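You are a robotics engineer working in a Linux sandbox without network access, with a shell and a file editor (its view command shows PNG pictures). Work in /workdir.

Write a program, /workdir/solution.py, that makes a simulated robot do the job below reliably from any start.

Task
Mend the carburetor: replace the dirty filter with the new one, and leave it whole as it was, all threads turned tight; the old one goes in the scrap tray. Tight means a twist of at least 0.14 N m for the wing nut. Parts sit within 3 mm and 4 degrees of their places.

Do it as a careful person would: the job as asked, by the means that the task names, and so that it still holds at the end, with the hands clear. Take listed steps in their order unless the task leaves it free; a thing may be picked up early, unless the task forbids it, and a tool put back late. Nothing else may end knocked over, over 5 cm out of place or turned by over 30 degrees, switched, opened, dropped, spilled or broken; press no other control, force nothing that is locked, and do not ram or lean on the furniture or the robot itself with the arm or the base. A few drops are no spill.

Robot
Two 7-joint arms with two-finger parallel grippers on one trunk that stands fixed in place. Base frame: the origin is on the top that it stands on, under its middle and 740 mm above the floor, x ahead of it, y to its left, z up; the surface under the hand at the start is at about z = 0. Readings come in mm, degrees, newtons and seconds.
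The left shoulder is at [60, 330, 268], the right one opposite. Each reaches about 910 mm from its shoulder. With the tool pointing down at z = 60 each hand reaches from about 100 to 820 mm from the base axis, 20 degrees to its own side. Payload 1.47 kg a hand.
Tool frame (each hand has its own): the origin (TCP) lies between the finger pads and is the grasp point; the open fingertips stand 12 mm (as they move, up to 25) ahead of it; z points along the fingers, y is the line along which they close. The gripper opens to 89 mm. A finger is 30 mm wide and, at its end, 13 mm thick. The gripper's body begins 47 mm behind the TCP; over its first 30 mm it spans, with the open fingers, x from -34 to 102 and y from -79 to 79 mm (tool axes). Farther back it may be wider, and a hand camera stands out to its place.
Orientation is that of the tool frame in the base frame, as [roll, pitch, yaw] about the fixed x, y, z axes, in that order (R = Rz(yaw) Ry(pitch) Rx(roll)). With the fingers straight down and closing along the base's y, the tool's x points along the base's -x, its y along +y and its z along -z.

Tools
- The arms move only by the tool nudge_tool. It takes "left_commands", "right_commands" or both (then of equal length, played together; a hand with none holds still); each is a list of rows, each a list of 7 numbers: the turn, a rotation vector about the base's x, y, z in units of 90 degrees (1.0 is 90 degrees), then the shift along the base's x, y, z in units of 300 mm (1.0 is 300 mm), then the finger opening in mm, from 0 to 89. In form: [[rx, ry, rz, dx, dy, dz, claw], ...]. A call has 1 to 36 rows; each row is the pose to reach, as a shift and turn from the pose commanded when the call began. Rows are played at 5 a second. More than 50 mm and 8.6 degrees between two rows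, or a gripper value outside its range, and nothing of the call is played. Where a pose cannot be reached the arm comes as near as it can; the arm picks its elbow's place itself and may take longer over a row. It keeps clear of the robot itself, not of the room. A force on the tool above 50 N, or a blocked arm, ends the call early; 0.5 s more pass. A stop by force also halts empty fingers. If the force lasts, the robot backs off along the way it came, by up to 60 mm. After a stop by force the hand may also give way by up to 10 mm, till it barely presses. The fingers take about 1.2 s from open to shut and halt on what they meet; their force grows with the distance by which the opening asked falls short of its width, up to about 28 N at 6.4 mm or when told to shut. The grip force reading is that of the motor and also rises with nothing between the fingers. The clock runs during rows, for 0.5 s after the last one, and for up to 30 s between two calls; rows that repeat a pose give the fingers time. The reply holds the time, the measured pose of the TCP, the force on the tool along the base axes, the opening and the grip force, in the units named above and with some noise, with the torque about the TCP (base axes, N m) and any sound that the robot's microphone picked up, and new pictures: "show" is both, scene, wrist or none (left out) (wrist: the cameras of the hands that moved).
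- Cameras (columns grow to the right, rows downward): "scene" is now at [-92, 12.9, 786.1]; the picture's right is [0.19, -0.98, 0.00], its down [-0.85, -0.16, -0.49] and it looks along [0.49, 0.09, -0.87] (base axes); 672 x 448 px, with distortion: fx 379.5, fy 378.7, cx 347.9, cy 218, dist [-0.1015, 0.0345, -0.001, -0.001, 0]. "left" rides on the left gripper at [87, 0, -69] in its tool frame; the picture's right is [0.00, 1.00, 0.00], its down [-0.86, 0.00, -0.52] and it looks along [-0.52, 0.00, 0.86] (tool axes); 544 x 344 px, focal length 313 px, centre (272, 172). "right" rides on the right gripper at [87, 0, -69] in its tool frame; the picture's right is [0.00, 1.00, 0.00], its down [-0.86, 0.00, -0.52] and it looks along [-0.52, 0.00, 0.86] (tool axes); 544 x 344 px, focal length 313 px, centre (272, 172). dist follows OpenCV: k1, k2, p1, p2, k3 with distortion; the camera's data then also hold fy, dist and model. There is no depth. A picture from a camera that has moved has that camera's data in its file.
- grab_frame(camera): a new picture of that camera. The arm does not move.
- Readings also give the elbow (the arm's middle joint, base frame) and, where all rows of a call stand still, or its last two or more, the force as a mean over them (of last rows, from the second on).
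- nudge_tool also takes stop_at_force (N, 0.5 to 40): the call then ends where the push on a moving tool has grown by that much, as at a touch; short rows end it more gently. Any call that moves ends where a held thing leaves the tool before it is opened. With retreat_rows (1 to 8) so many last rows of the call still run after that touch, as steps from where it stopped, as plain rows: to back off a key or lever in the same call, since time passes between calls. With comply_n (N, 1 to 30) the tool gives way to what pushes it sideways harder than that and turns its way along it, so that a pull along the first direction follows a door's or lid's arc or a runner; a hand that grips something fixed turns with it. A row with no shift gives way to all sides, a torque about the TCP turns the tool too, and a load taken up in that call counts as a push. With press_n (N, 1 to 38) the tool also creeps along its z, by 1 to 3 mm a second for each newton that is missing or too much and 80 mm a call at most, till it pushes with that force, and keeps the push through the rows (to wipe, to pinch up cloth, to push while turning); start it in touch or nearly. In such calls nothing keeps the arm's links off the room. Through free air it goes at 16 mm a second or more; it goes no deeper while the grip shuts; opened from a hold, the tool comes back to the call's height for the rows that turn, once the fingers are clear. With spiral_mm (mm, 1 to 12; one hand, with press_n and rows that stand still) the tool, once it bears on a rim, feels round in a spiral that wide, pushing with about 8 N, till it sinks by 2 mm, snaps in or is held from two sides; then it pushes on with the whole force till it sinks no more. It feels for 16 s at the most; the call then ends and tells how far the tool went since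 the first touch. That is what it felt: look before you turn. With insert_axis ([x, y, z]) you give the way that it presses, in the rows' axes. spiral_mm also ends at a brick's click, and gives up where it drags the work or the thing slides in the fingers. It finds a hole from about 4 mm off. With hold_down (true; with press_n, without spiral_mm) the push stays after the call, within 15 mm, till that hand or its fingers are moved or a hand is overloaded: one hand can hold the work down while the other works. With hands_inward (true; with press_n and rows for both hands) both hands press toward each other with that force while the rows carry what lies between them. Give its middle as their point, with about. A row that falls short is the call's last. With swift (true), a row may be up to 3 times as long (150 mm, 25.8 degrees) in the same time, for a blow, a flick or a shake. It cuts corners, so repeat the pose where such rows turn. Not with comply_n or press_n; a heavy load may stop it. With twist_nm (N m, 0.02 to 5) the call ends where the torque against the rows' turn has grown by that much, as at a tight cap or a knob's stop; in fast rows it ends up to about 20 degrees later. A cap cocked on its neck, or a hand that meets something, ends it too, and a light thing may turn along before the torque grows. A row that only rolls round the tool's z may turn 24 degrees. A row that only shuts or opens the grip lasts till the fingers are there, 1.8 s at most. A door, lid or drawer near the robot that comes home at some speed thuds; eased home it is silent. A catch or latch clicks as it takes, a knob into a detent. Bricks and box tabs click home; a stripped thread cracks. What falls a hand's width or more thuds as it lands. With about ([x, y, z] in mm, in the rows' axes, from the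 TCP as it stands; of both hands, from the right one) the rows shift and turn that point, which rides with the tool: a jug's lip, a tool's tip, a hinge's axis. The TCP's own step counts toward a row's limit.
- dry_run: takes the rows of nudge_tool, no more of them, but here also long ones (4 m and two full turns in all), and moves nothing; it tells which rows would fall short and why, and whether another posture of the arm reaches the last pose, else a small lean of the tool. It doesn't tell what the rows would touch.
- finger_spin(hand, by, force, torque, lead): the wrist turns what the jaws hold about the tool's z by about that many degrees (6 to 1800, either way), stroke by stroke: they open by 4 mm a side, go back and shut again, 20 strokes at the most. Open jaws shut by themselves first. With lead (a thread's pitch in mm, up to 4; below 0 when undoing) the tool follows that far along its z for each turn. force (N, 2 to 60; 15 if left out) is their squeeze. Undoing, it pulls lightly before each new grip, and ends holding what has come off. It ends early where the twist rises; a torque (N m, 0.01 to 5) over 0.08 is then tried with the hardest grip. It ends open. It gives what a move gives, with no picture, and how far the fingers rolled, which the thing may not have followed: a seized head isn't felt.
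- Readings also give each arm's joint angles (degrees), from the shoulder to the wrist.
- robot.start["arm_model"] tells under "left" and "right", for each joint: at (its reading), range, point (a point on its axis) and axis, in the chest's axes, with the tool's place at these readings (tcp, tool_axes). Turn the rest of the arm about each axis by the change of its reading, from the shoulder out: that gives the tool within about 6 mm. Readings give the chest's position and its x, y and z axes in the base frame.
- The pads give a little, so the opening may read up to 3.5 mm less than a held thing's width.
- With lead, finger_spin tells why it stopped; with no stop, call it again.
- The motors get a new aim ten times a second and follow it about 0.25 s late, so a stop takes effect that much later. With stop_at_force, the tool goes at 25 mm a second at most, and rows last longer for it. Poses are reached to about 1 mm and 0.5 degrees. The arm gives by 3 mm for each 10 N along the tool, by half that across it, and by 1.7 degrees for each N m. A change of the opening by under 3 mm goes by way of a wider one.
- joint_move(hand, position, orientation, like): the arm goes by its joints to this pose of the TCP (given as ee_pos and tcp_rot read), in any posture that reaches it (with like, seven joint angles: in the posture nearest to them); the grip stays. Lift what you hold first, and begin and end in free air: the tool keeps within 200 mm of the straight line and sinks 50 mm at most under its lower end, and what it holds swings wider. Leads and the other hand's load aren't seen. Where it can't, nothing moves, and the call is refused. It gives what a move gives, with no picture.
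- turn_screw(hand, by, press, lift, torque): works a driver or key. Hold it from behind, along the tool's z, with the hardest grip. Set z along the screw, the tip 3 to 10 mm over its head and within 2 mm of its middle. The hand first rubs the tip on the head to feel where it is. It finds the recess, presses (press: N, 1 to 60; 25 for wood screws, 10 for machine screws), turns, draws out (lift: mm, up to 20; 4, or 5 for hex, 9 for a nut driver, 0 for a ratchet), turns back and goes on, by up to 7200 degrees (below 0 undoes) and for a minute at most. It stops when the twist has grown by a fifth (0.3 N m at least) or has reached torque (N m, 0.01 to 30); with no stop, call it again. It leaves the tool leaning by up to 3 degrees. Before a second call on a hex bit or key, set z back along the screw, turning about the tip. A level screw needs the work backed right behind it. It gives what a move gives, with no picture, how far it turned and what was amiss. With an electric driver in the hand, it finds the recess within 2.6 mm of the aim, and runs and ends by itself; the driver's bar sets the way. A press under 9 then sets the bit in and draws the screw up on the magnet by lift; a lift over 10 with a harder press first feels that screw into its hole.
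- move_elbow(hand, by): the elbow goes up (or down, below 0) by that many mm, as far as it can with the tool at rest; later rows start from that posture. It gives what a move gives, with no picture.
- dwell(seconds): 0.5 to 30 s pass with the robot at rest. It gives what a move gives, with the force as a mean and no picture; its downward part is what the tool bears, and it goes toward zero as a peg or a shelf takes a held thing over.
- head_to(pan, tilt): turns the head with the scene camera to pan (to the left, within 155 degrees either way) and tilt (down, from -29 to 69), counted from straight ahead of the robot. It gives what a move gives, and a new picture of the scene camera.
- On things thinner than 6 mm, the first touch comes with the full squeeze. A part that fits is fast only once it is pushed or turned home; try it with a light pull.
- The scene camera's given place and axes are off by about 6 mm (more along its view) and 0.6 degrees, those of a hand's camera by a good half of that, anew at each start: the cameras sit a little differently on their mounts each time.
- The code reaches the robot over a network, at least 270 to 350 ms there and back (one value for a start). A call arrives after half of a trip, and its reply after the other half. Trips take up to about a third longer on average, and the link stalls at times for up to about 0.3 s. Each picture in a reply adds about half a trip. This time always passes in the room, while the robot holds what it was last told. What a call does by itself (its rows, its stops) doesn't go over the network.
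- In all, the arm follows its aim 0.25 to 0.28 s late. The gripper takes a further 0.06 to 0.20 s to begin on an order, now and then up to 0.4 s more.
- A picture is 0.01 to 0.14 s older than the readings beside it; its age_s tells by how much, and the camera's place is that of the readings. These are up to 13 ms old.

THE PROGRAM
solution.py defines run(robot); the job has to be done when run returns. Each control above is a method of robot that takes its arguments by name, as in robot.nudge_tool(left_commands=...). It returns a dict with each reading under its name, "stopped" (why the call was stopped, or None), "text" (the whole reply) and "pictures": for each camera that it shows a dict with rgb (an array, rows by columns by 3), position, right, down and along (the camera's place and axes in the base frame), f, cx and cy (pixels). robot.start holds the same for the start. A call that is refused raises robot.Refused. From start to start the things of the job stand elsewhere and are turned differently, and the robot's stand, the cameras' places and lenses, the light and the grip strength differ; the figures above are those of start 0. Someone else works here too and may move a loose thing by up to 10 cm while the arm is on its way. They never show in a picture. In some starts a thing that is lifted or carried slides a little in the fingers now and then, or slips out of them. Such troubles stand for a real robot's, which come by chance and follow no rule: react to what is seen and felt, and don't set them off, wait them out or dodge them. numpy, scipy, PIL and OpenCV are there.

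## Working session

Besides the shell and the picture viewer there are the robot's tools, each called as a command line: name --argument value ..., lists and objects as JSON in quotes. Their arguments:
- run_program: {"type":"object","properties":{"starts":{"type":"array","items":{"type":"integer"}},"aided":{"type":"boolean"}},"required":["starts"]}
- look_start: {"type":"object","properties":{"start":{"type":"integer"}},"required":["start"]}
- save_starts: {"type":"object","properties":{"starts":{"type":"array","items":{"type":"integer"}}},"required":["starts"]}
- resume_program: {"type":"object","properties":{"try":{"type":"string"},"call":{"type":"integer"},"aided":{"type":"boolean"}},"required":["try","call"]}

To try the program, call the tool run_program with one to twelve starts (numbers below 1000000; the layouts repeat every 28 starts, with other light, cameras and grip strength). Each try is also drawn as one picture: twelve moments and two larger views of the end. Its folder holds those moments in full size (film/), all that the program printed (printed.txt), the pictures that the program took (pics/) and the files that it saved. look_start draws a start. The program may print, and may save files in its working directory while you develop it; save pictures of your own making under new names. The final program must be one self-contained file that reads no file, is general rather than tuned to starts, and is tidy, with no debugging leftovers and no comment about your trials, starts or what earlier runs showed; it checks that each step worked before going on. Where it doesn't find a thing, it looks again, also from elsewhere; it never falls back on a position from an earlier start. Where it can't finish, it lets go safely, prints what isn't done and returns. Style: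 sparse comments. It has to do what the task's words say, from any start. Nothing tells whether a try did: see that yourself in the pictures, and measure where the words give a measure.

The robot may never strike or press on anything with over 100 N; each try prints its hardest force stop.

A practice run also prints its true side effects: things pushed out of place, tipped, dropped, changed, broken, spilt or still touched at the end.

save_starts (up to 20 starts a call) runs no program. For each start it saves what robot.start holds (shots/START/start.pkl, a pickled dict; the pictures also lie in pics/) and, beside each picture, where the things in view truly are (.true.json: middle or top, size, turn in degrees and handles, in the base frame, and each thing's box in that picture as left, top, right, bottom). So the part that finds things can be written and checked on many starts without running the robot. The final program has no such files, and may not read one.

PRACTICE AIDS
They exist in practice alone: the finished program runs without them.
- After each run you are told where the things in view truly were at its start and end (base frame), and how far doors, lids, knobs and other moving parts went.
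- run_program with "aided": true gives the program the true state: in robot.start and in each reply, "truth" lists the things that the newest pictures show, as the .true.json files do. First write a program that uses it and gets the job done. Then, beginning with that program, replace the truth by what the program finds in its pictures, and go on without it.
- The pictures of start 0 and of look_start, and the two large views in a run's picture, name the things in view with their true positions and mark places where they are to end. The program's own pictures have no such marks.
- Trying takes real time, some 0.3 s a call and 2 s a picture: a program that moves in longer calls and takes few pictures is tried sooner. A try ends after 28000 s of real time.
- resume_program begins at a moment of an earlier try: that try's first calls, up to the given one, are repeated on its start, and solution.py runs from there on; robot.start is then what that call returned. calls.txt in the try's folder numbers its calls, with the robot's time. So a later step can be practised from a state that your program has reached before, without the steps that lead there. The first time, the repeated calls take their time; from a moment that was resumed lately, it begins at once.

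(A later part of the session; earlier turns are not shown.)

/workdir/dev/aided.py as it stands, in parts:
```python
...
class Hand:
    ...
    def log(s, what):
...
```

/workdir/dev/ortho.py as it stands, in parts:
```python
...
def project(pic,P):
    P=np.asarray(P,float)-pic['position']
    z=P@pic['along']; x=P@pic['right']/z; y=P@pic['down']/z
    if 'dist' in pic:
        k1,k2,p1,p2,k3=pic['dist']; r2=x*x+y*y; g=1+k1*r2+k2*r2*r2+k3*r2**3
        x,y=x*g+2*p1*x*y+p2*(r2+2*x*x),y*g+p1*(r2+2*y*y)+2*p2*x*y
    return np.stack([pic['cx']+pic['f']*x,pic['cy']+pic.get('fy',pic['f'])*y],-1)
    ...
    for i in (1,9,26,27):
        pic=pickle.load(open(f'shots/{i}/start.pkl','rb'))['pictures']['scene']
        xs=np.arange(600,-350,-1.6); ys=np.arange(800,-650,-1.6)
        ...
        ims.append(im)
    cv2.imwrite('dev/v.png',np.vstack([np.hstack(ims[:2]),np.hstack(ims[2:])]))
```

run_program --starts '[0,2]' --aided true

```text
start 0: the program crashed; ended at 334 s after 177 calls; force stops 0; side effects: none; picture: runs/014_start0/film.png
truly, at the start (base frame, mm): new filter middle [353.0, -87.0, 25.0], turned -36.0 degrees; air cleaner top middle [300.0, 80.0, 159.0], turned 90.0 degrees; wing nut middle [300.0, 80.0, 184.0], turned 90.0 degrees; dirty filter middle [300.0, 80.0, 123.0], turned 90.0 degrees; air scrap top [280.0, 360.0, 4.0], turned 90.0 degrees
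truly, at the end (base frame, mm): new filter middle [300.0, 80.0, 123.0], turned -36.0 degrees; air cleaner top middle [383.0, -315.0, 16.0], turned 90.0 degrees; wing nut middle [303.0, 41.0, 108.0], turned -88.0 degrees; dirty filter middle [280.0, 360.0, 29.0], turned 90.0 degrees; air scrap top [280.0, 360.0, 4.0], turned 90.0 degrees; scrap tray middle [280.0, 360.0, 18.0], turned 90.0 degrees
 el 149.8 t 309.2 
r go [465.0, -112.0, 50.0]  -> [466.2, -112.5, 50.3] a -97 w 49.4 F [0.1, 0.9, 0.8] Mz -0.04 j7 -47.2 el 185.6 t 311.3 
r go [465.0, -112.0, 27.5]  -> [465.8, -111.7, 28.3] a -97 w 49.4 F [0.5, 0.2, -0.8] Mz 0.01 j7 -45.4 el 203.2 t 312.6 
r grip 0 -> [465.8, -111.7, 28.4] a -97 w 14.6 F [0.1, 0.2, 0.0] Mz 0.0 j7 -45.4 el 203.2 t 315.1 
r go [465.0, -112.0, 230.0]  -> [464.7, -112.4, 229.9] a -97 w 14.6 F [-0.3, 0.9, -1.0] Mz 0.0 j7 -55.2 el 96.4 t 317.8 HELD wing  [12.5, -0.3, 18.9] yaw 359 tilt 0
r go [300.0, 80.0, 230.0]  -> [300.2, 81.0, 229.4] a -90 w 14.6 F [-0.5, 0.4, 0.3] Mz 0.0 j7 -29.5 el 97.1 t 320.4 HELD wing  [12.0, -0.2, 19.4] yaw 359 tilt 0
r go [300.0, 80.0, 216.0]  -> [299.8, 80.6, 216.3] a -90 w 14.6 F [-0.3, 0.0, -0.5] Mz -0.01 j7 -29.0 el 98.2 t 321.7 HELD wing  [12.4, 0.2, 19.3] yaw 359 tilt 0
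r go [300.0, 80.0, 200.0] {'stop_at_force': 3} -> [299.3, 80.1, 207.6] a -90 w 14.6 F [-0.2, 0.1, 0.1] Mz -0.01 j7 -28.8 el 98.8 t 325.1 HELD wing  [12.9, 0.7, 18.6] yaw 359 tilt 0
     >> stopped in row 11 (right hand): the force on the tool changed by as much as was asked; the commanded pose now lies on the row's line, as far along as the tool got
r go [300.0, 80.0, 207.1]  -> [299.5, 80.0, 207.7] a -90 w 14.6 F [-0.1, 1.4, 0.0] Mz 0.0 j7 -28.7 el 98.8 t 326.1 HELD wing  [12.0, 0.5, 18.7] yaw 359 tilt 0
r go [300.0, 80.0, 206.5] {'twist_nm': 0.15} -> [300.7, 79.5, 207.1] a -270 w 14.6 F [-0.1, -3.0, 5.2] Mz -0.01 j7 151.5 el 99.6 t 330.4 HELD wing  [12.4, -0.4, 19.2] yaw 359 tilt 0
r grip 50 -> [300.4, 79.4, 207.2] a -270 w 49.3 F [0.2, -0.1, 0.2] Mz 0.01 j7 151.5 el 98.3 t 333.1 
Traceback (most recent call last):
  File "solution.py", line 201, in run
    h.go([*c, z], -90, turn=22); h.grip(0); h.held = 'wing nut'
    ~~~~^^^^^^^^^^^^^^^^^^^^^^^
  File "solution.py", line 55, in go
    r = s.take(s.robot.nudge_tool(**{s.side + '_commands': rows + [rows[-1]] * hold}, **kw))
               ~~~~~~~~~~~~~~~~~~^^^^^^^^^^^^^^^^^^^^^^^^^^^^^^^^^^^^^^^^^^^^^^^^^^^^^^^^^^
Refused: row 1 steps farther than a row can; nothing moved

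start 2: the program ran to its end; ended at 506 s after 239 calls; force stops 1, the hardest at 53 N; side effects: none; picture: runs/014_start2/film.png
truly, at the start (base frame, mm): new filter middle [201.0, -141.0, 25.0], turned 35.0 degrees; air cleaner top middle [300.0, 130.0, 159.0], turned 90.0 degrees; wing nut middle [300.0, 130.0, 184.0], turned 90.0 degrees; dirty filter middle [300.0, 130.0, 123.0], turned 90.0 degrees; air scrap top [280.0, 410.0, 4.0], turned 90.0 degrees; scrap tray middle [280.0, 410.0, 18.0], turned 90.0 degrees
truly, at the end (base frame, mm): new filter middle [145.0, -197.0, 25.0], turned -133.0 degrees; air cleaner top middle [299.0, 130.0, 120.0], turned 89.0 degrees; wing nut middle [300.0, 130.0, 184.0], turned -91.0 degrees; dirty filter middle [280.0, 410.0, 29.0], turned 90.0 degrees; air scrap top [280.0, 410.0, 4.0], turned 90.0 degrees; scrap tray middle [280.0, 410.0, 18.0], turned 90.0 degrees
   >> hardest press of base, trunk or arm so far: 59 N
     >> stops so far: 2, the hardest at 53 N
r go [300.0, 130.0, 201.9] {'twist_nm': 0.15} -> [299.9, 129.9, 202.1] a -262 w 14.7 F [0.0, -0.2, 0.8] Mz -0.12 j7 105.4 el -55.8 t 481.7 HELD wing  [-0.1, -0.1, 18.1] yaw 179 tilt 0
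     >> hardest press of base, trunk or arm so far: 59 N
     >> stops so far: 2, the hardest at 53 N
     >> stopped in row 16 (right hand): the torque grew by the amount asked; the commanded pose is now the measured one
r grip 50 -> [299.9, 129.9, 202.1] a -262 w 49.5 F [-0.1, -0.2, -0.0] Mz -0.02 j7 104.9 el -55.8 t 483.6 
     >> hardest press of base, trunk or arm so far: 59 N
     >> stops so far: 2, the hardest at 53 N
r go [300.0, 130.0, 201.5]  -> [300.1, 130.6, 201.6] a -82 w 50.0 F [-0.2, -0.3, -0.7] Mz 0.01 j7 -58.5 el 6.0 t 486.5 
     >> hardest press of base, trunk or arm so far: 59 N
     >> stops so far: 2, the hardest at 53 N
r grip 0 -> [300.0, 130.5, 201.5] a -82 w 15.0 F [-0.1, -0.1, 0.1] Mz -0.07 j7 -58.3 el 6.0 t 488.6 
     >> hardest press of base, trunk or arm so far: 59 N
     >> stops so far: 2, the hardest at 53 N
r go [300.0, 130.0, 201.5] {'twist_nm': 0.4} -> [300.2, 130.4, 201.4] a -112 w 15.7 F [0.7, -1.4, -0.3] Mz 0.12 j7 -32.1 el -8.7 t 496.5 HELD wing  [-0.4, 0.0, 17.4] yaw 21 tilt 0
     >> hardest press of base, trunk or arm so far: 59 N
     >> stops so far: 2, the hardest at 53 N
r go [300.0, 130.0, 201.5] {'twist_nm': 0.4} -> [300.0, 130.2, 201.4] a -113 w 15.7 F [-0.3, -0.9, 0.8] Mz 0.17 j7 -30.1 el -11.3 t 498.4 HELD wing  [-0.2, 0.1, 17.4] yaw 22 tilt 0
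     >> hardest press of base, trunk or arm so far: 59 N
     >> stops so far: 2, the hardest at 53 N
     >> stopped in row 4 (right hand): the torque grew by the amount asked; the commanded pose is now the measured one
r grip 50 -> [300.0, 130.2, 201.4] a -113 w 50.1 F [-0.2, -0.2, 0.1] Mz 0.01 j7 -29.8 el -11.3 t 500.3 
     >> hardest press of base, trunk or arm so far: 59 N
     >> stops so far: 2, the hardest at 53 N
r go [300.0, 130.0, 260.0]  -> [300.9, 129.8, 259.7] a -113 w 50.1 F [0.3, -0.4, 0.5] Mz -0.02 j7 -27.4 el 0.8 t 501.8 
     >> hardest press of base, trunk or arm so far: 59 N
     >> stops so far: 2, the hardest at 53 N
r home -> [420.2, -330.2, 379.6] a -70 w 50.1 F [-0.3, -0.8, 0.5] Mz 0.01 j7 -108.2 el -2.2 t 505.4 
     >> hardest press of base, trunk or arm so far: 59 N
     >> stops so far: 2, the hardest at 53 N
[7.0, -22.2, -5.4, 113.8, -2.0, 88.1, -108.2]
```

```bash
cd /workdir; short(){ grep -v ">> stopped in row.*force on the tool changed\|so far" $1/printed.txt | sed "s/, /,/g; s/{'stop_at_force': /SF/; s/{'twist_nm': /TW/; s/ Mz [-0-9.]*//; s/\.0\b//g" | cut -c1-170; }; short runs/014_start0 | awk 'NR<18 || NR>58' | head -120 | grep -v "grip 50\|a -270 w 49"; 
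```

```text
l home -> [420.4,330.5,380.3] a 70 w 88.6 F [0.2,0.6,-0.7] j7 -107.8 el 1.1 t 2.3 
[7.2,-22.1,-5.6,113.6,-2.1,88.3,-107.8]
r home -> [420.5,-328.6,379.9] a -70 w 88.9 F [0.2,0.4,-0.2] j7 -107.5 el 0.5 t 4.8 
[8.5,-22,-6.4,113.6,-2.3,88.3,-107.5]
l go [292.5,67,320]  -> [292.6,65.2,320] a 60 w 88.6 F [0.6,0.8,0.2] j7 -80.3 el -26.7 t 8.1 
l go [311.5,70.4,240]  -> [311.3,70.4,239.6] a 140 w 88.6 F [-0.1,-0.3,0.4] j7 -8.6 el -38.5 t 11.7 
l go [311.5,89.6,300]  -> [311.2,90.3,299.8] a 220 w 88.6 F [-0.4,-0.7,-0.1] j7 59.2 el -80.2 t 15.2 
l go [300,95,230]  -> [300.3,95.1,230.1] a 270 w 88.6 F [-0.5,-0.4,0.7] j7 99.9 el -109.2 t 18.1 
l go [370,360,330]  -> [369.8,360,330] a 40 w 88.6 F [-1,-0.6,-0.1] j7 -133.5 el -53.4 t 25.4 
l home -> [420.1,330,380] a 70 w 88.6 F [-0.2,-1,0.4] j7 -107.6 el 1 t 27.5 
[7.3,-21.9,-5.6,113.5,-2.1,88.5,-107.6]
r go [285,80,320]  -> [284.4,80.9,320] a 0 w 88.9 F [0.3,0.4,0.5] j7 -119.5 el 72.1 t 31.9 
r go [300,95,240]  -> [300.8,94.5,240.7] a -90 w 88.9 F [0.3,-0.4,-0.2] j7 -28.5 el 98.1 t 35.9 
r go [315,80,300]  -> [315.8,79.7,300.4] a -180 w 88.9 F [-0.4,0.5,0.5] j7 58.2 el 88.6 t 39.8 
r go [302.6,65.2,230]  -> [302.3,64.8,229.7] a -260 w 88.9 F [0,0.1,-0.1] j7 137.9 el 81.8 t 43.2 
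r go [300,80,208.4]  -> [299.9,80.5,208.3] a -90 w 14.4 F [0.1,-0.1,-0.1] j7 -29.2 el 95.2 t 147.6 HELD wing  [-0.6,0.1,17.3] yaw 0 tilt 0
r go [300,80,211.4]  -> [299.8,80.4,208.3] a -90 w 14.4 F [1.4,4.2,-4.2] j7 -29.3 el 95.2 t 149.2 HELD wing  [-0.5,0.2,17.3] yaw 0 tilt 0
r go [300,80,208.4]  -> [299.8,80.5,208.3] a -90 w 14.4 F [0.4,0.9,1.2] j7 -29.2 el 97.6 t 150.4 HELD wing  [-0.6,0.2,17.3] yaw 0 tilt 0
r grip 0 -> [300,79.7,207.9] a -270 w 14.3 F [-0.1,-0,0.2] j7 150.8 el 97.3 t 157 
r go [300,80,209]  -> [299.9,80.2,208.5] a -90 w 14.3 F [-0.7,1,-0.4] j7 -29 el 96.5 t 159.8 HELD wing  [-0.2,0,17.5] yaw 180 tilt 0
r go [300,80,212]  -> [299.9,80.1,208.5] a -90 w 14.3 F [1.7,2.8,-5.6] j7 -29 el 96.5 t 161.5 HELD wing  [-0.1,0,17.5] yaw 180 tilt 0
r go [300,80,209]  -> [299.9,80.1,208.5] a -90 w 14.3 F [0,-0.1,0.1] j7 -29 el 96.5 t 162.8 HELD wing  [-0.1,0,17.5] yaw 180 tilt 0
r grip 0 -> [300.1,80.5,209.1] a -270 w 14.4 F [-0.2,0.1,0.2] j7 150.5 el 96.5 t 169.5 
r go [300,80,209.6]  -> [300,80.2,209.1] a -90 w 14.4 F [-0.7,-2,0.7] j7 -29 el 98.4 t 172.3 HELD wing  [-0.2,-0.1,18.1] yaw 0 tilt 0
r go [300,80,212.6]  -> [299.9,79.9,212.4] a -90 w 14.4 F [-0.1,0.2,-0.1] j7 -29.1 el 95.8 t 173.9 HELD wing  [0.1,0,17.4] yaw 359 tilt 0
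r go [300,80,230]  -> [300.7,79.8,230] a -90 w 14.4 F [-0.8,-0.7,-0.7] j7 -29.6 el 91.9 t 175.7 HELD wing  [0.2,0.2,16] yaw 0 tilt 0
spot (np.float64(20.093970762605615),array([ 380.,-310.]),np.float64(40.62439083762797))
spot (np.float64(4.467775432990933),array([ 470.,-180.]),20)
r go [470,-180,230]  -> [469.9,-180.1,227.5] a -90 w 14.4 F [0.9,0,0.4] j7 -70.4 el 78.7 t 179.1 HELD wing  [0.1,0,15.5] yaw 0 tilt 0
r go [470,-180,40]  -> [468.5,-179.7,40.6] a -90 w 14.4 F [0.1,0.4,0.3] j7 -67.1 el 172.7 t 181.4 HELD wing  [-0.3,0.4,15.6] yaw 0 tilt 0
r go [470,-180,18] SF3} -> [469.4,-179.3,25] a -90 w 14.4 F [0.2,-0.8,0.5] j7 -66.5 el 183.2 t 184.7 HELD wing  [0.3,0.5,15] yaw 0 tilt 0
r grip 45 -> [469.4,-179.3,25] a -90 w 44.9 F [0.2,0,-0.2] j7 -66.5 el 183.2 t 186.6 
r go [470,-180,90]  -> [470,-182.5,90.1] a -90 w 44.9 F [-0.6,-0.8,-0.4] j7 -68.9 el 142.2 t 188.5 
r go [470,-180,240]  -> [470.5,-179.3,240] a -90 w 74.9 F [-0.5,-0.2,1] j7 -70.6 el 78.9 t 191 
r go [300,80,240]  -> [300.4,81.3,241.7] a -90 w 74.9 F [0.1,0.3,0.8] j7 -29.8 el 91.5 t 193.8 
r go [300,80,183]  -> [300.6,80.6,184.1] a -90 w 74.9 F [0.1,-0.6,-0.3] j7 -28.1 el 105.2 t 195.7 
r grip 0 -> [300.6,80.4,184.3] a -90 w 43.2 F [-0.2,0.1,0.2] j7 -28.2 el 104.3 t 198.3 
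r go [300,80,200]  -> [299.8,78.5,200.6] a -90 w 43.2 F [0.3,-0.1,-1.3] j7 -29 el 99.8 t 200.6 HELD air c [-0.5,0.2,25.6] yaw 180 tilt 0
r go [300,80,250]  -> [300.2,79.3,250.7] a -90 w 43.2 F [-0.3,0.9,-2.4] j7 -30.2 el 86.3 t 202 HELD air c [-0.2,-0.1,30.7] yaw 180 tilt 0
r go [380,-310,250]  -> [379.9,-309.3,250.2] a -90 w 43.2 F [0,1,-2.1] j7 -83.2 el -40.9 t 206 HELD air c [-0.9,0.2,36.2] yaw 180 tilt 0
r go [380,-310,60]  -> [379.7,-309,60.5] a -90 w 43.2 F [-0.9,-0.4,-2.4] j7 -84.8 el 69.1 t 208.2 HELD air c [-1.2,0.4,36.5] yaw 180 tilt 0
r go [380,-310,30] SF4} -> [380.5,-310.4,51.6] a -90 w 43.2 F [0.2,-0.2,-1.3] j7 -85.2 el 74.6 t 210.6 HELD air c [-0.7,-0.4,35.6] yaw 180 tilt 0
r grip 75 -> [380.5,-310.3,51.6] a -90 w 74.8 F [0,0.2,-0.5] j7 -85.2 el 74.6 t 212.4 
r go [380,-310,130]  -> [379.5,-309.7,130.9] a -90 w 74.8 F [0,0.2,-0.3] j7 -83.5 el 4.9 t 214.1 
r go [380,-310,300]  -> [380.8,-310.4,302] a -90 w 74.8 F [-0.6,0.3,0.2] j7 -83.1 el -43.2 t 216.5 
r home -> [420.4,-329.8,380.2] a -70 w 74.8 F [0.2,-0.5,-0.2] j7 -107.1 el 0.5 t 218.2 
[9.4,-21.9,-7.2,113.3,-2.6,88.6,-107.1]
l go [300,65,260]  -> [299.1,65.1,259.4] a 90 w 88.6 F [1,0.2,-0.8] j7 -52.8 el -26.7 t 221.6 
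l go [368.5,80,200]  -> [368.3,80,199.4] a 90 w 50.1 F [-0.2,-0.5,0.4] j7 -56.2 el 33.1 t 223.6 
l go [368.5,80,146]  -> [369.6,80.2,145.7] a 90 w 50.1 F [0.3,-0.2,0.5] j7 -54.6 el 63.3 t 225.1 
l grip 0 -> [369.6,80.2,145.8] a 90 w 20.3 F [-0.3,0.1,-0] j7 -54.6 el 63.3 t 226.9 
l go [368.5,80,160]  -> [368.8,79.8,159.6] a 90 w 20.3 F [-0.6,0,-2.2] j7 -55 el 53.2 t 228.6 HELD dirty [-0.2,68.8,22.5] yaw 0 tilt 0
l go [368.5,80,250]  -> [369.2,81.6,249] a 90 w 20.3 F [0.1,-0.2,-1.2] j7 -56.9 el 19.6 t 230.2 HELD dirty [-0.4,69.2,23] yaw 0 tilt 0
l go [348.5,360,250]  -> [346.4,359.6,248.4] a 90 w 20.3 F [-0.3,0,-0.9] j7 -93.3 el -77.9 t 233.5 HELD dirty [-0.4,69.4,23.3] yaw 0 tilt 0
l go [348.5,360,150]  -> [349.2,359.6,148.7] a 90 w 20.3 F [-0.1,0,-2.1] j7 -93 el -43.7 t 235.6 HELD dirty [0.6,69.2,22.7] yaw 0 tilt 0
l go [348.5,360,70]  -> [349.9,360.2,71.7] a 90 w 20.3 F [0.2,-0.7,-1.8] j7 -93.3 el 23.6 t 237.2 HELD dirty [0.2,68.9,22.6] yaw 0 tilt 0
l go [348.5,360,40] SF4} -> [348.6,360,51.8] a 90 w 20.3 F [-0.6,0,1.8] j7 -93.5 el 46 t 240 HELD dirty [0,68.6,22.8] yaw 0 tilt 0
l grip 36 -> [348.6,359.9,51.7] a 90 w 36 F [-0.1,0.2,0] j7 -93.5 el 46 t 241.6 
l go [348.5,360,150]  -> [348,358.8,150.3] a 90 w 36 F [-0.2,-1,0.1] j7 -92.6 el -43.6 t 243.2 
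l go [348.5,360,260]  -> [348.5,358.3,259.9] a 90 w 36 F [0.2,0.1,0.8] j7 -92.2 el -77.4 t 245.1 
l go [370,360,330]  -> [370,359.3,329.9] a 40 w 88.9 F [-0.7,0.2,0.9] j7 -137.3 el -51.6 t 247.5 
l home -> [420.3,330.2,379.7] a 70 w 88.9 F [-0.7,-0.1,-0.3] j7 -107.2 el -1.3 t 249.7 
[9,-22.1,-6.9,113.6,-2.7,88.3,-107.2]
r go [376.4,-151.4,250]  -> [376.4,-151.6,249.6] a -160 w 60 F [0,1,0.2] j7 0.6 el -12.3 t 253.2 
r go [376.4,-151.4,160]  -> [377.2,-151.5,160.7] a -160 w 60 F [0.1,0.1,0] j7 1.7 el 18 t 254.8 
r go [376.4,-151.4,85]  -> [377.3,-151.6,83.2] a -160 w 60 F [-0.3,1.4,0.5] j7 5.6 el 75.2 t 256.9 
r go [376.4,-151.4,46] SF6} -> [376,-151.3,46.2] a -160 w 60 F [0.8,0.5,0] j7 11.2 el 112 t 260 
r grip 0 -> [376.1,-151.1,46.4] a -160 w 22.5 F [0.1,-0.2,0.3] j7 11.1 el 112 t 262.1 
r go [376.4,-151.4,250]  -> [377.3,-150.9,250.4] a -160 w 22.5 F [0,0.1,-0.8] j7 0.6 el -15.4 t 264.9 HELD new f [0,-69,21.3] yaw 124 tilt 0
r go [323.4,15.6,250]  -> [321.5,16.8,250.5] a -160 w 22.5 F [-0.1,-0.2,-1.8] j7 26.3 el 40.9 t 267.6 HELD new f [0.4,-69.2,21.7] yaw 125 tilt 0
r go [323.4,15.6,160]  -> [321.4,15.6,159.7] a -160 w 22.5 F [0.2,-0.8,-1.3] j7 30.6 el 79.7 t 269.3 HELD new f [-0.4,-69.8,20.8] yaw 124 tilt 0
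r go [323.4,15.6,135] SF4} -> [323.8,15,144.3] a -160 w 22.5 F [0.3,0.1,0] j7 32 el 89.9 t 272.8 HELD new f [0.4,-70.1,21.4] yaw 124 tilt 0
r grip 45 -> [323.8,15,144.3] a -160 w 44.8 F [-0.2,-0.1,-0.1] j7 32 el 89.9 t 274.4 
r go [323.4,15.6,230]  -> [322.7,14.8,229.9] a -160 w 44.8 F [-0.3,0.2,-0.4] j7 26.7 el 46.6 t 276 
r go [300,95,240]  -> [300.3,95.6,239.9] a -90 w 74.6 F [0.2,-0.4,0.3] j7 -26.1 el 108.2 t 278.9 
NEW {'name': 'new filter','centre': [300,80,123],'size': [158,158,50],'yaw': -36,'tilt': 0,'foot_top_z': [98,148]}
r go [381,-311,240]  -> [380.7,-310,238.8] a -90 w 74.6 F [0.3,0.7,0.9] j7 -88.1 el -41.4 t 283.3 
r go [381,-311,110]  -> [380.1,-310.1,111.6] a -90 w 74.6 F [-0.4,0.2,-0.3] j7 -88.4 el 20.8 t 285.2 
r go [381,-311,40]  -> [382.6,-311.4,39.4] a -90 w 74.6 F [0.1,0.8,-0.1] j7 -87.5 el 90.9 t 287.3 
r grip 0 -> [382.3,-311.5,39.5] a -90 w 43.3 F [-0.2,0.1,0.5] j7 -87.5 el 91.4 t 289.9 
r go [381,-311,250]  -> [379.8,-311.6,250.6] a -90 w 0 F [-0.7,-0.1,0.3] j7 -89.2 el -40.5 t 292.6 HELD air c [-3,3.6,234.6] yaw 180 tilt 0
     >> heard: thud
     >> stopped in row 8 (right hand): the held thing left the tool; the commanded pose is now the measured one
r go [300,80,250]  -> [301.1,80.6,249.3] a -90 w 0 F [-0.5,-0.1,-0.1] j7 -30.1 el 92.6 t 296.2 HELD air c [-395.3,81.6,233.8] yaw 180 tilt 0
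r go [300,80,226]  -> [300.4,80.2,226.1] a -90 w 0 F [0.1,1.1,-0.1] j7 -29.2 el 95.6 t 297.4 HELD air c [-395,82.3,210.6] yaw 180 tilt 0
r go [300,80,170] SF6} -> [299.8,79.7,207.4] a -90 w 0 F [-0.6,-1.2,1] j7 -28.4 el 103.8 t 300.4 HELD air c [-394.5,83.2,191.8] yaw 180 tilt 0
r grip 75 -> [299.5,79.5,207.4] a -90 w 74.7 F [0.1,0.1,0.3] j7 -28.4 el 99.5 t 302.7 
r go [300,80,240]  -> [300.8,79.4,240.9] a -90 w 74.7 F [-0.9,-0.1,-0.4] j7 -30 el 90 t 303.9 
r go [470,-179,240]  -> [468,-180,238.4] a -90 w 49.4 F [-0.5,1,-0.6] j7 -72.3 el 71 t 307.2 
r go [470,-179,80]  -> [469.1,-178.4,80] a -90 w 49.4 F [-1,0.2,-0.3] j7 -66 el 149.8 t 309.2 
r go [465,-112,50]  -> [466.2,-112.5,50.3] a -97 w 49.4 F [0.1,0.9,0.8] j7 -47.2 el 185.6 t 311.3 
r go [465,-112,27.5]  -> [465.8,-111.7,28.3] a -97 w 49.4 F [0.5,0.2,-0.8] j7 -45.4 el 203.2 t 312.6 
r grip 0 -> [465.8,-111.7,28.4] a -97 w 14.6 F [0.1,0.2,0] j7 -45.4 el 203.2 t 315.1 
r go [465,-112,230]  -> [464.7,-112.4,229.9] a -97 w 14.6 F [-0.3,0.9,-1] j7 -55.2 el 96.4 t 317.8 HELD wing  [12.5,-0.3,18.9] yaw 359 tilt 0
r go [300,80,230]  -> [300.2,81,229.4] a -90 w 14.6 F [-0.5,0.4,0.3] j7 -29.5 el 97.1 t 320.4 HELD wing  [12,-0.2,19.4] yaw 359 tilt 0
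r go [300,80,216]  -> [299.8,80.6,216.3] a -90 w 14.6 F [-0.3,0,-0.5] j7 -29 el 98.2 t 321.7 HELD wing  [12.4,0.2,19.3] yaw 359 tilt 0
r go [300,80,200] SF3} -> [299.3,80.1,207.6] a -90 w 14.6 F [-0.2,0.1,0.1] j7 -28.8 el 98.8 t 325.1 HELD wing  [12.9,0.7,18.6] yaw 359 tilt 0
r go [300,80,207.1]  -> [299.5,80,207.7] a -90 w 14.6 F [-0.1,1.4,0] j7 -28.7 el 98.8 t 326.1 HELD wing  [12,0.5,18.7] yaw 359 tilt 0
r go [300,80,206.5] TW0.15} -> [300.7,79.5,207.1] a -270 w 14.6 F [-0.1,-3,5.2] j7 151.5 el 99.6 t 330.4 HELD wing  [12.4,-0.4,19.2] yaw 359 tilt 0
Traceback (most recent call last):
  File "solution.py",line 201,in run
    h.go([*c,z],-90,turn=22); h.grip(0); h.held = 'wing nut'
    ~~~~^^^^^^^^^^^^^^^^^^^^^^^
  File "solution.py",line 55,in go
    r = s.take(s.robot.nudge_tool(**{s.side + '_commands': rows + [rows[-1]] * hold},**kw))
               ~~~~~~~~~~~~~~~~~~^^^^^^^^^^^^^^^^^^^^^^^^^^^^^^^^^^^^^^^^^^^^^^^^^^^^^^^^^^
```

```bash
cd /workdir; short(){ grep -v ">> stopped in row.*force on the tool changed\|so far" $1/printed.txt | sed "s/, /,/g; s/{'stop_at_force': /SF/; s/{'twist_nm': /TW/; s/ Mz [-0-9.]*//; s/\.0\b//g" | cut -c1-200; }; short runs/014_start2 | awk 'NR>74' | head -88 | grep "HELD\|>>\|MOVED\|grip 0\|SF" 
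```

```text
r go [380,-260,230]  -> [378.9,-260.1,228.5] a -90 w 14.6 F [-0.4,-0.7,0.1] j7 -76 el -27.7 t 188.4 HELD wing  [0.1,0.1,17.5] yaw 359 tilt 0
r go [380,-260,40]  -> [379.8,-260.5,40.2] a -90 w 14.6 F [-0.1,-0.7,-0.5] j7 -77.4 el 96 t 190.7 HELD wing  [-0.5,0.2,17.2] yaw 359 tilt 0
r go [380,-260,18] SF3} -> [380.4,-260.2,27.2] a -90 w 14.6 F [-0.1,-0.3,0.2] j7 -77.8 el 109.1 t 194 HELD wing  [0.2,0.6,17.2] yaw 359 tilt 0
r grip 0 -> [299.3,129.4,183.4] a -90 w 43.3 F [-0.2,-0.3,0.2] j7 -22.5 el 134.2 t 208.6 
r go [300,130,200]  -> [300.3,130.1,200] a -90 w 43.3 F [-0.4,-0.4,-1.7] j7 -22.9 el 128.2 t 210.9 HELD air c [-0.1,-0.3,25] yaw 180 tilt 0
r go [300,130,250]  -> [300.2,130,250.2] a -90 w 43.3 F [-0.1,0.3,-2.1] j7 -24 el 123.4 t 212.4 HELD air c [1,-0.2,25.2] yaw 180 tilt 0
r go [410,-90,250]  -> [409.6,-90,249.4] a -90 w 43.3 F [0.2,0.1,-2] j7 -57.2 el 58.3 t 215.7 HELD air c [0.1,0.4,24.4] yaw 180 tilt 1
r go [410,-90,60]  -> [409.8,-90.9,59.7] a -90 w 43.3 F [-0.8,-0.5,-2.6] j7 -53 el 145.5 t 218 HELD air c [0.9,0.2,24.7] yaw 180 tilt 0
r go [410,-90,30] SF4} -> [410,-90.6,40.5] a -90 w 43.3 F [0.1,-0.5,-1.7] j7 -51.8 el 157.3 t 221.1 HELD air c [0.6,-0,24.5] yaw 180 tilt 0
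l grip 0 -> [368.4,129.8,145.9] a 90 w 20.2 F [0.3,0.3,0.2] j7 -62.1 el 34.4 t 238.5 
l go [368.5,130,160]  -> [368.7,130.1,160.2] a 90 w 20.2 F [-0.2,0.1,-1.7] j7 -62.4 el 24.4 t 240.2 HELD dirty [-0.1,68.8,22.8] yaw 0 tilt 0
l go [368.5,130,250]  -> [368.7,130.4,250.2] a 90 w 20.2 F [0.7,0.4,-1.7] j7 -64 el -6 t 241.9 HELD dirty [-0.6,68.7,23.1] yaw 0 tilt 0
l go [348.5,410,250]  -> [348,410.8,249.9] a 90 w 20.2 F [-1.1,1,-2.6] j7 -99.5 el -69.2 t 245.4 HELD dirty [-0.2,69,22.8] yaw 0 tilt 0
l go [348.5,410,150]  -> [347.9,409.1,149.7] a 90 w 20.2 F [-0.5,0.4,-1.4] j7 -99.2 el -38.3 t 247.6 HELD dirty [0.1,69,22.5] yaw 0 tilt 0
l go [348.5,410,70]  -> [348.8,410.3,69.2] a 90 w 20.2 F [0,0.1,-0.9] j7 -100.2 el 29.9 t 249.4 HELD dirty [-0.7,68.9,23] yaw 0 tilt 0
l go [348.5,410,40] SF4} -> [349,410.2,51.9] a 90 w 20.2 F [-1.1,-0.3,0.5] j7 -101.1 el 51.9 t 251.8 HELD dirty [0.2,69,22.8] yaw 0 tilt 0
r go [253.5,-97,46] SF6} -> [254,-96.5,45.4] a -50 w 60 F [-0.2,-0.3,0] j7 -86.7 el 47.7 t 272.2 
r grip 0 -> [253.6,-96.6,45.6] a -50 w 21.8 F [0.1,-0,0.4] j7 -86.7 el 46.5 t 274.3 
r go [253.5,-97,250]  -> [253.9,-97.2,249.3] a -50 w 21.8 F [0.7,-0.8,-0.7] j7 -91.2 el -68.8 t 277.1 HELD new f [0.9,-69.5,21.1] yaw 84 tilt 0
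r go [352.5,174,250]  -> [253.8,-97,248.7] a -50 w 21.8 F [2.2,-0.9,-1.1] j7 -108.4 el -129 t 279.4 HELD new f [0.4,-69.5,20.6] yaw 84 tilt 1
     >> the right upper arm leant on something,up to 59 N
     >> stopped in row 1 (right hand): the arm was blocked (upper arm on something outside); the commanded pose is now the measured one
r go [352.5,174,160]  -> [387.8,135.3,159.9] a -47 w 33.2 F [7.6,-7.1,-1.2] j7 -99 el 57.8 t 283.3 HELD new f [-25.6,-61.9,21] yaw 122 tilt 1
     >> the right upper arm leant on something,up to 28 N
     >> stopped in row 10 (right hand): the force on the tool passed its limit at 53 N (the readings are from after the stop); the commanded pose is now the measured one
r go [352.5,174,135] SF4} -> [393.4,129.3,161.2] a -47 w 28.1 F [5.2,-6.7,-2.2] j7 -100 el 60.3 t 285.6 HELD new f [-17.1,-64.9,22] yaw 116 tilt 0
     >> right hand out of reach,approached as far as the arm can: row 3 (row 3: the arm would meet the other arm; short by 11 mm and 0 degrees)
     >> the right wrist leant on something,up to 6 N
r grip 0 -> [407.6,-89.4,37.5] a -90 w 43.1 F [0,-0.2,2.6] j7 -80.7 el 89.1 t 303.5 
r go [410,-90,250]  -> [408.8,-89.2,247.3] a -90 w 43.1 F [-0.4,0.6,-2.4] j7 -72 el 10 t 306.7 HELD air c [-0.8,0.2,22.3] yaw 180 tilt 0
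r go [300,130,250]  -> [298.6,130.1,248.2] a -90 w 43.1 F [-0.4,0.1,-1.7] j7 -47 el 14.8 t 309.6 HELD air c [-0.1,-0.5,22.2] yaw 180 tilt 0
r go [300,130,226]  -> [298.9,130.6,225.3] a -90 w 43.1 F [-0.1,0.3,-1.7] j7 -48 el 10.4 t 310.9 HELD air c [-0.6,0.2,22.3] yaw 180 tilt 0
r go [300,130,170] SF6} -> [300.7,131.1,169.2] a -90 w 43.1 F [-0.4,0,-1.6] j7 -51 el 7.3 t 316.3 HELD air c [-1.1,-0.6,22.2] yaw 180 tilt 0
r grip 0 -> [380.4,-260,27.3] a -91 w 14.6 F [-0.2,0,0.2] j7 -77.9 el 109.7 t 331.9 
r go [381,-260,230]  -> [381.3,-259.9,231.9] a -91 w 14.6 F [-0.7,0.2,0.3] j7 -93.8 el -39.5 t 334.7 HELD wing  [-0.1,-0.3,17.9] yaw 0 tilt 0
r go [300,130,230]  -> [301.1,130,229.6] a -90 w 14.6 F [0.5,0.2,0] j7 -47.2 el 13 t 338.3 HELD wing  [-1,-0.1,17.6] yaw 0 tilt 0
r go [300,130,216]  -> [300.8,129.1,215.7] a -90 w 14.6 F [-0.4,0.9,-0.7] j7 -47.8 el 16 t 339.6 HELD wing  [-0.1,0.2,17.7] yaw 0 tilt 0
r go [300,130,200] SF3} -> [300,130.3,209.3] a -90 w 14.6 F [0.1,-0.1,0.5] j7 -48 el 11.1 t 342.5 HELD wing  [-0.3,0,18.3] yaw 0 tilt 0
r go [300,130,208.8]  -> [300,130.3,209.3] a -90 w 14.6 F [-0.1,0.2,-0.3] j7 -48 el 11.1 t 343.6 HELD wing  [-0.3,0,18.3] yaw 0 tilt 0
r go [300,130,208.2] TW0.15} -> [299.8,129.7,208.8] a -270 w 14.6 F [-0.8,-3.4,-0.6] j7 114.4 el -52.9 t 347.7 HELD wing  [-0.2,-0.2,17.8] yaw 0 tilt 0
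r grip 0 -> [300,130.2,209.3] a -90 w 14.4 F [-0.1,0,-0.1] j7 -47.9 el 14.9 t 354.6 
r go [300,130,208.5]  -> [300,130.2,209.3] a -90 w 14.4 F [-0.8,0.1,-0.2] j7 -47.9 el 14.9 t 355.7 HELD wing  [-0.1,-0,18.3] yaw 180 tilt 0
r go [300,130,207.9] TW0.15} -> [300,130,208.7] a -270 w 14.4 F [-0.4,-0.2,0.5] j7 114.2 el -56.2 t 359.8 HELD wing  [0.1,0,18.7] yaw 180 tilt 0
r grip 0 -> [300,130,209.3] a -90 w 14.4 F [1,0.1,-0.1] j7 -48.6 el 10.7 t 366.7 
r go [300,130,208.5]  -> [300,130,209.3] a -90 w 14.4 F [0.7,0.4,-0.4] j7 -48.6 el 10.7 t 367.8 HELD wing  [-0.1,0,19.3] yaw 0 tilt 0
r go [300,130,207.9] TW0.15} -> [300.1,129.8,208.8] a -270 w 14.4 F [-0.7,-1.2,3.2] j7 114.7 el -55.9 t 371.8 HELD wing  [-0.2,0.1,18.8] yaw 0 tilt 0
```

```bash
cd /workdir; cat > dev/col.py <<'EOF'
import pickle,json,glob,cv2,numpy as np
from ortho import project
import matplotlib; matplotlib.use('Agg'); import matplotlib.pyplot as plt
def ring(c,r,z,n=60):
    a=np.linspace(0,2*np.pi,n,endpoint=False); return np.stack([c[0]+r*np.cos(a),c[1]+r*np.sin(a),z+0*a],-1)
S={k:[] for k in('table','lid','orange','tray','dirty')}
def add(k,pic,P):
    uv=np.round(project(pic,P)).astype(int); h,w=pic['rgb'].shape[:2]
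    ok=(uv[:,0]>=0)&(uv[:,0]<w)&(uv[:,1]>=0)&(uv[:,1]<(h if 'dist' in pic else 220))
    im=cv2.GaussianBlur(pic['rgb'].astype(np.float32),(0,0),1)
    S[k].append(im[uv[ok,1],uv[ok,0]])
for i in range(40):
    s=pickle.load(open(f'shots/{i}/start.pkl','rb'))
    T={t['name']:t for t in json.load(open(f'shots/{i}/pics/000_scene.true.json'))['things']}
    c=T['wing nut']['centre']; n=T['new filter']['centre']
    for cam,pic in s['pictures'].items():
        add('lid',pic,ring(c,55,153)); add('orange',pic,ring(n,68,50)); 
        if cam=='left': add('tray',pic,ring([280,c[1]+280],70,4))
        P=np.array([[x,c[1]+y,0] for x in(440,500) for y in range(-560,560,40) if abs(y)>200 and np.hypot(x-n[0],c[1]+y-n[1])>190])
        add('table',pic,P)
for f in glob.glob('runs/014*/*_dirty.pkl')+glob.glob('runs/008*/d[67].pkl'):
    pic=pickle.load(open(f,'rb')); c=[t for t in pic['truth'] if t['name']=='dirty filter'][0]['centre']; add('dirty',pic,ring(c,68,148))
fig,ax=plt.subplots(1,2,figsize=(16,8))
for k,col in zip(S,('g','b','r','y','k')):
    v=np.log(np.vstack(S[k])+6)
    ax[0].plot(v[:,0]-v[:,1],v[:,2]-v[:,1],col+'.',ms=2); ax[1].plot(v[:,1]-(v[:,0]+v[:,2])/2,v.mean(1),col+'.',ms=2)
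ax[0].set_xlabel('r-g');ax[0].set_ylabel('b-g');ax[0].grid();ax[1].grid();ax[1].set_xlabel('green');ax[1].set_ylabel('logI')
plt.tight_layout();plt.savefig('dev/v.png',dpi=80)
EOF
python3 -c "import matplotlib" && PYTHONPATH=dev python3 dev/col.py
```

```text
Traceback (most recent call last):
  File "<string>", line 1, in <module>
    import matplotlib
ModuleNotFoundError: No module named 'matplotlib'
```

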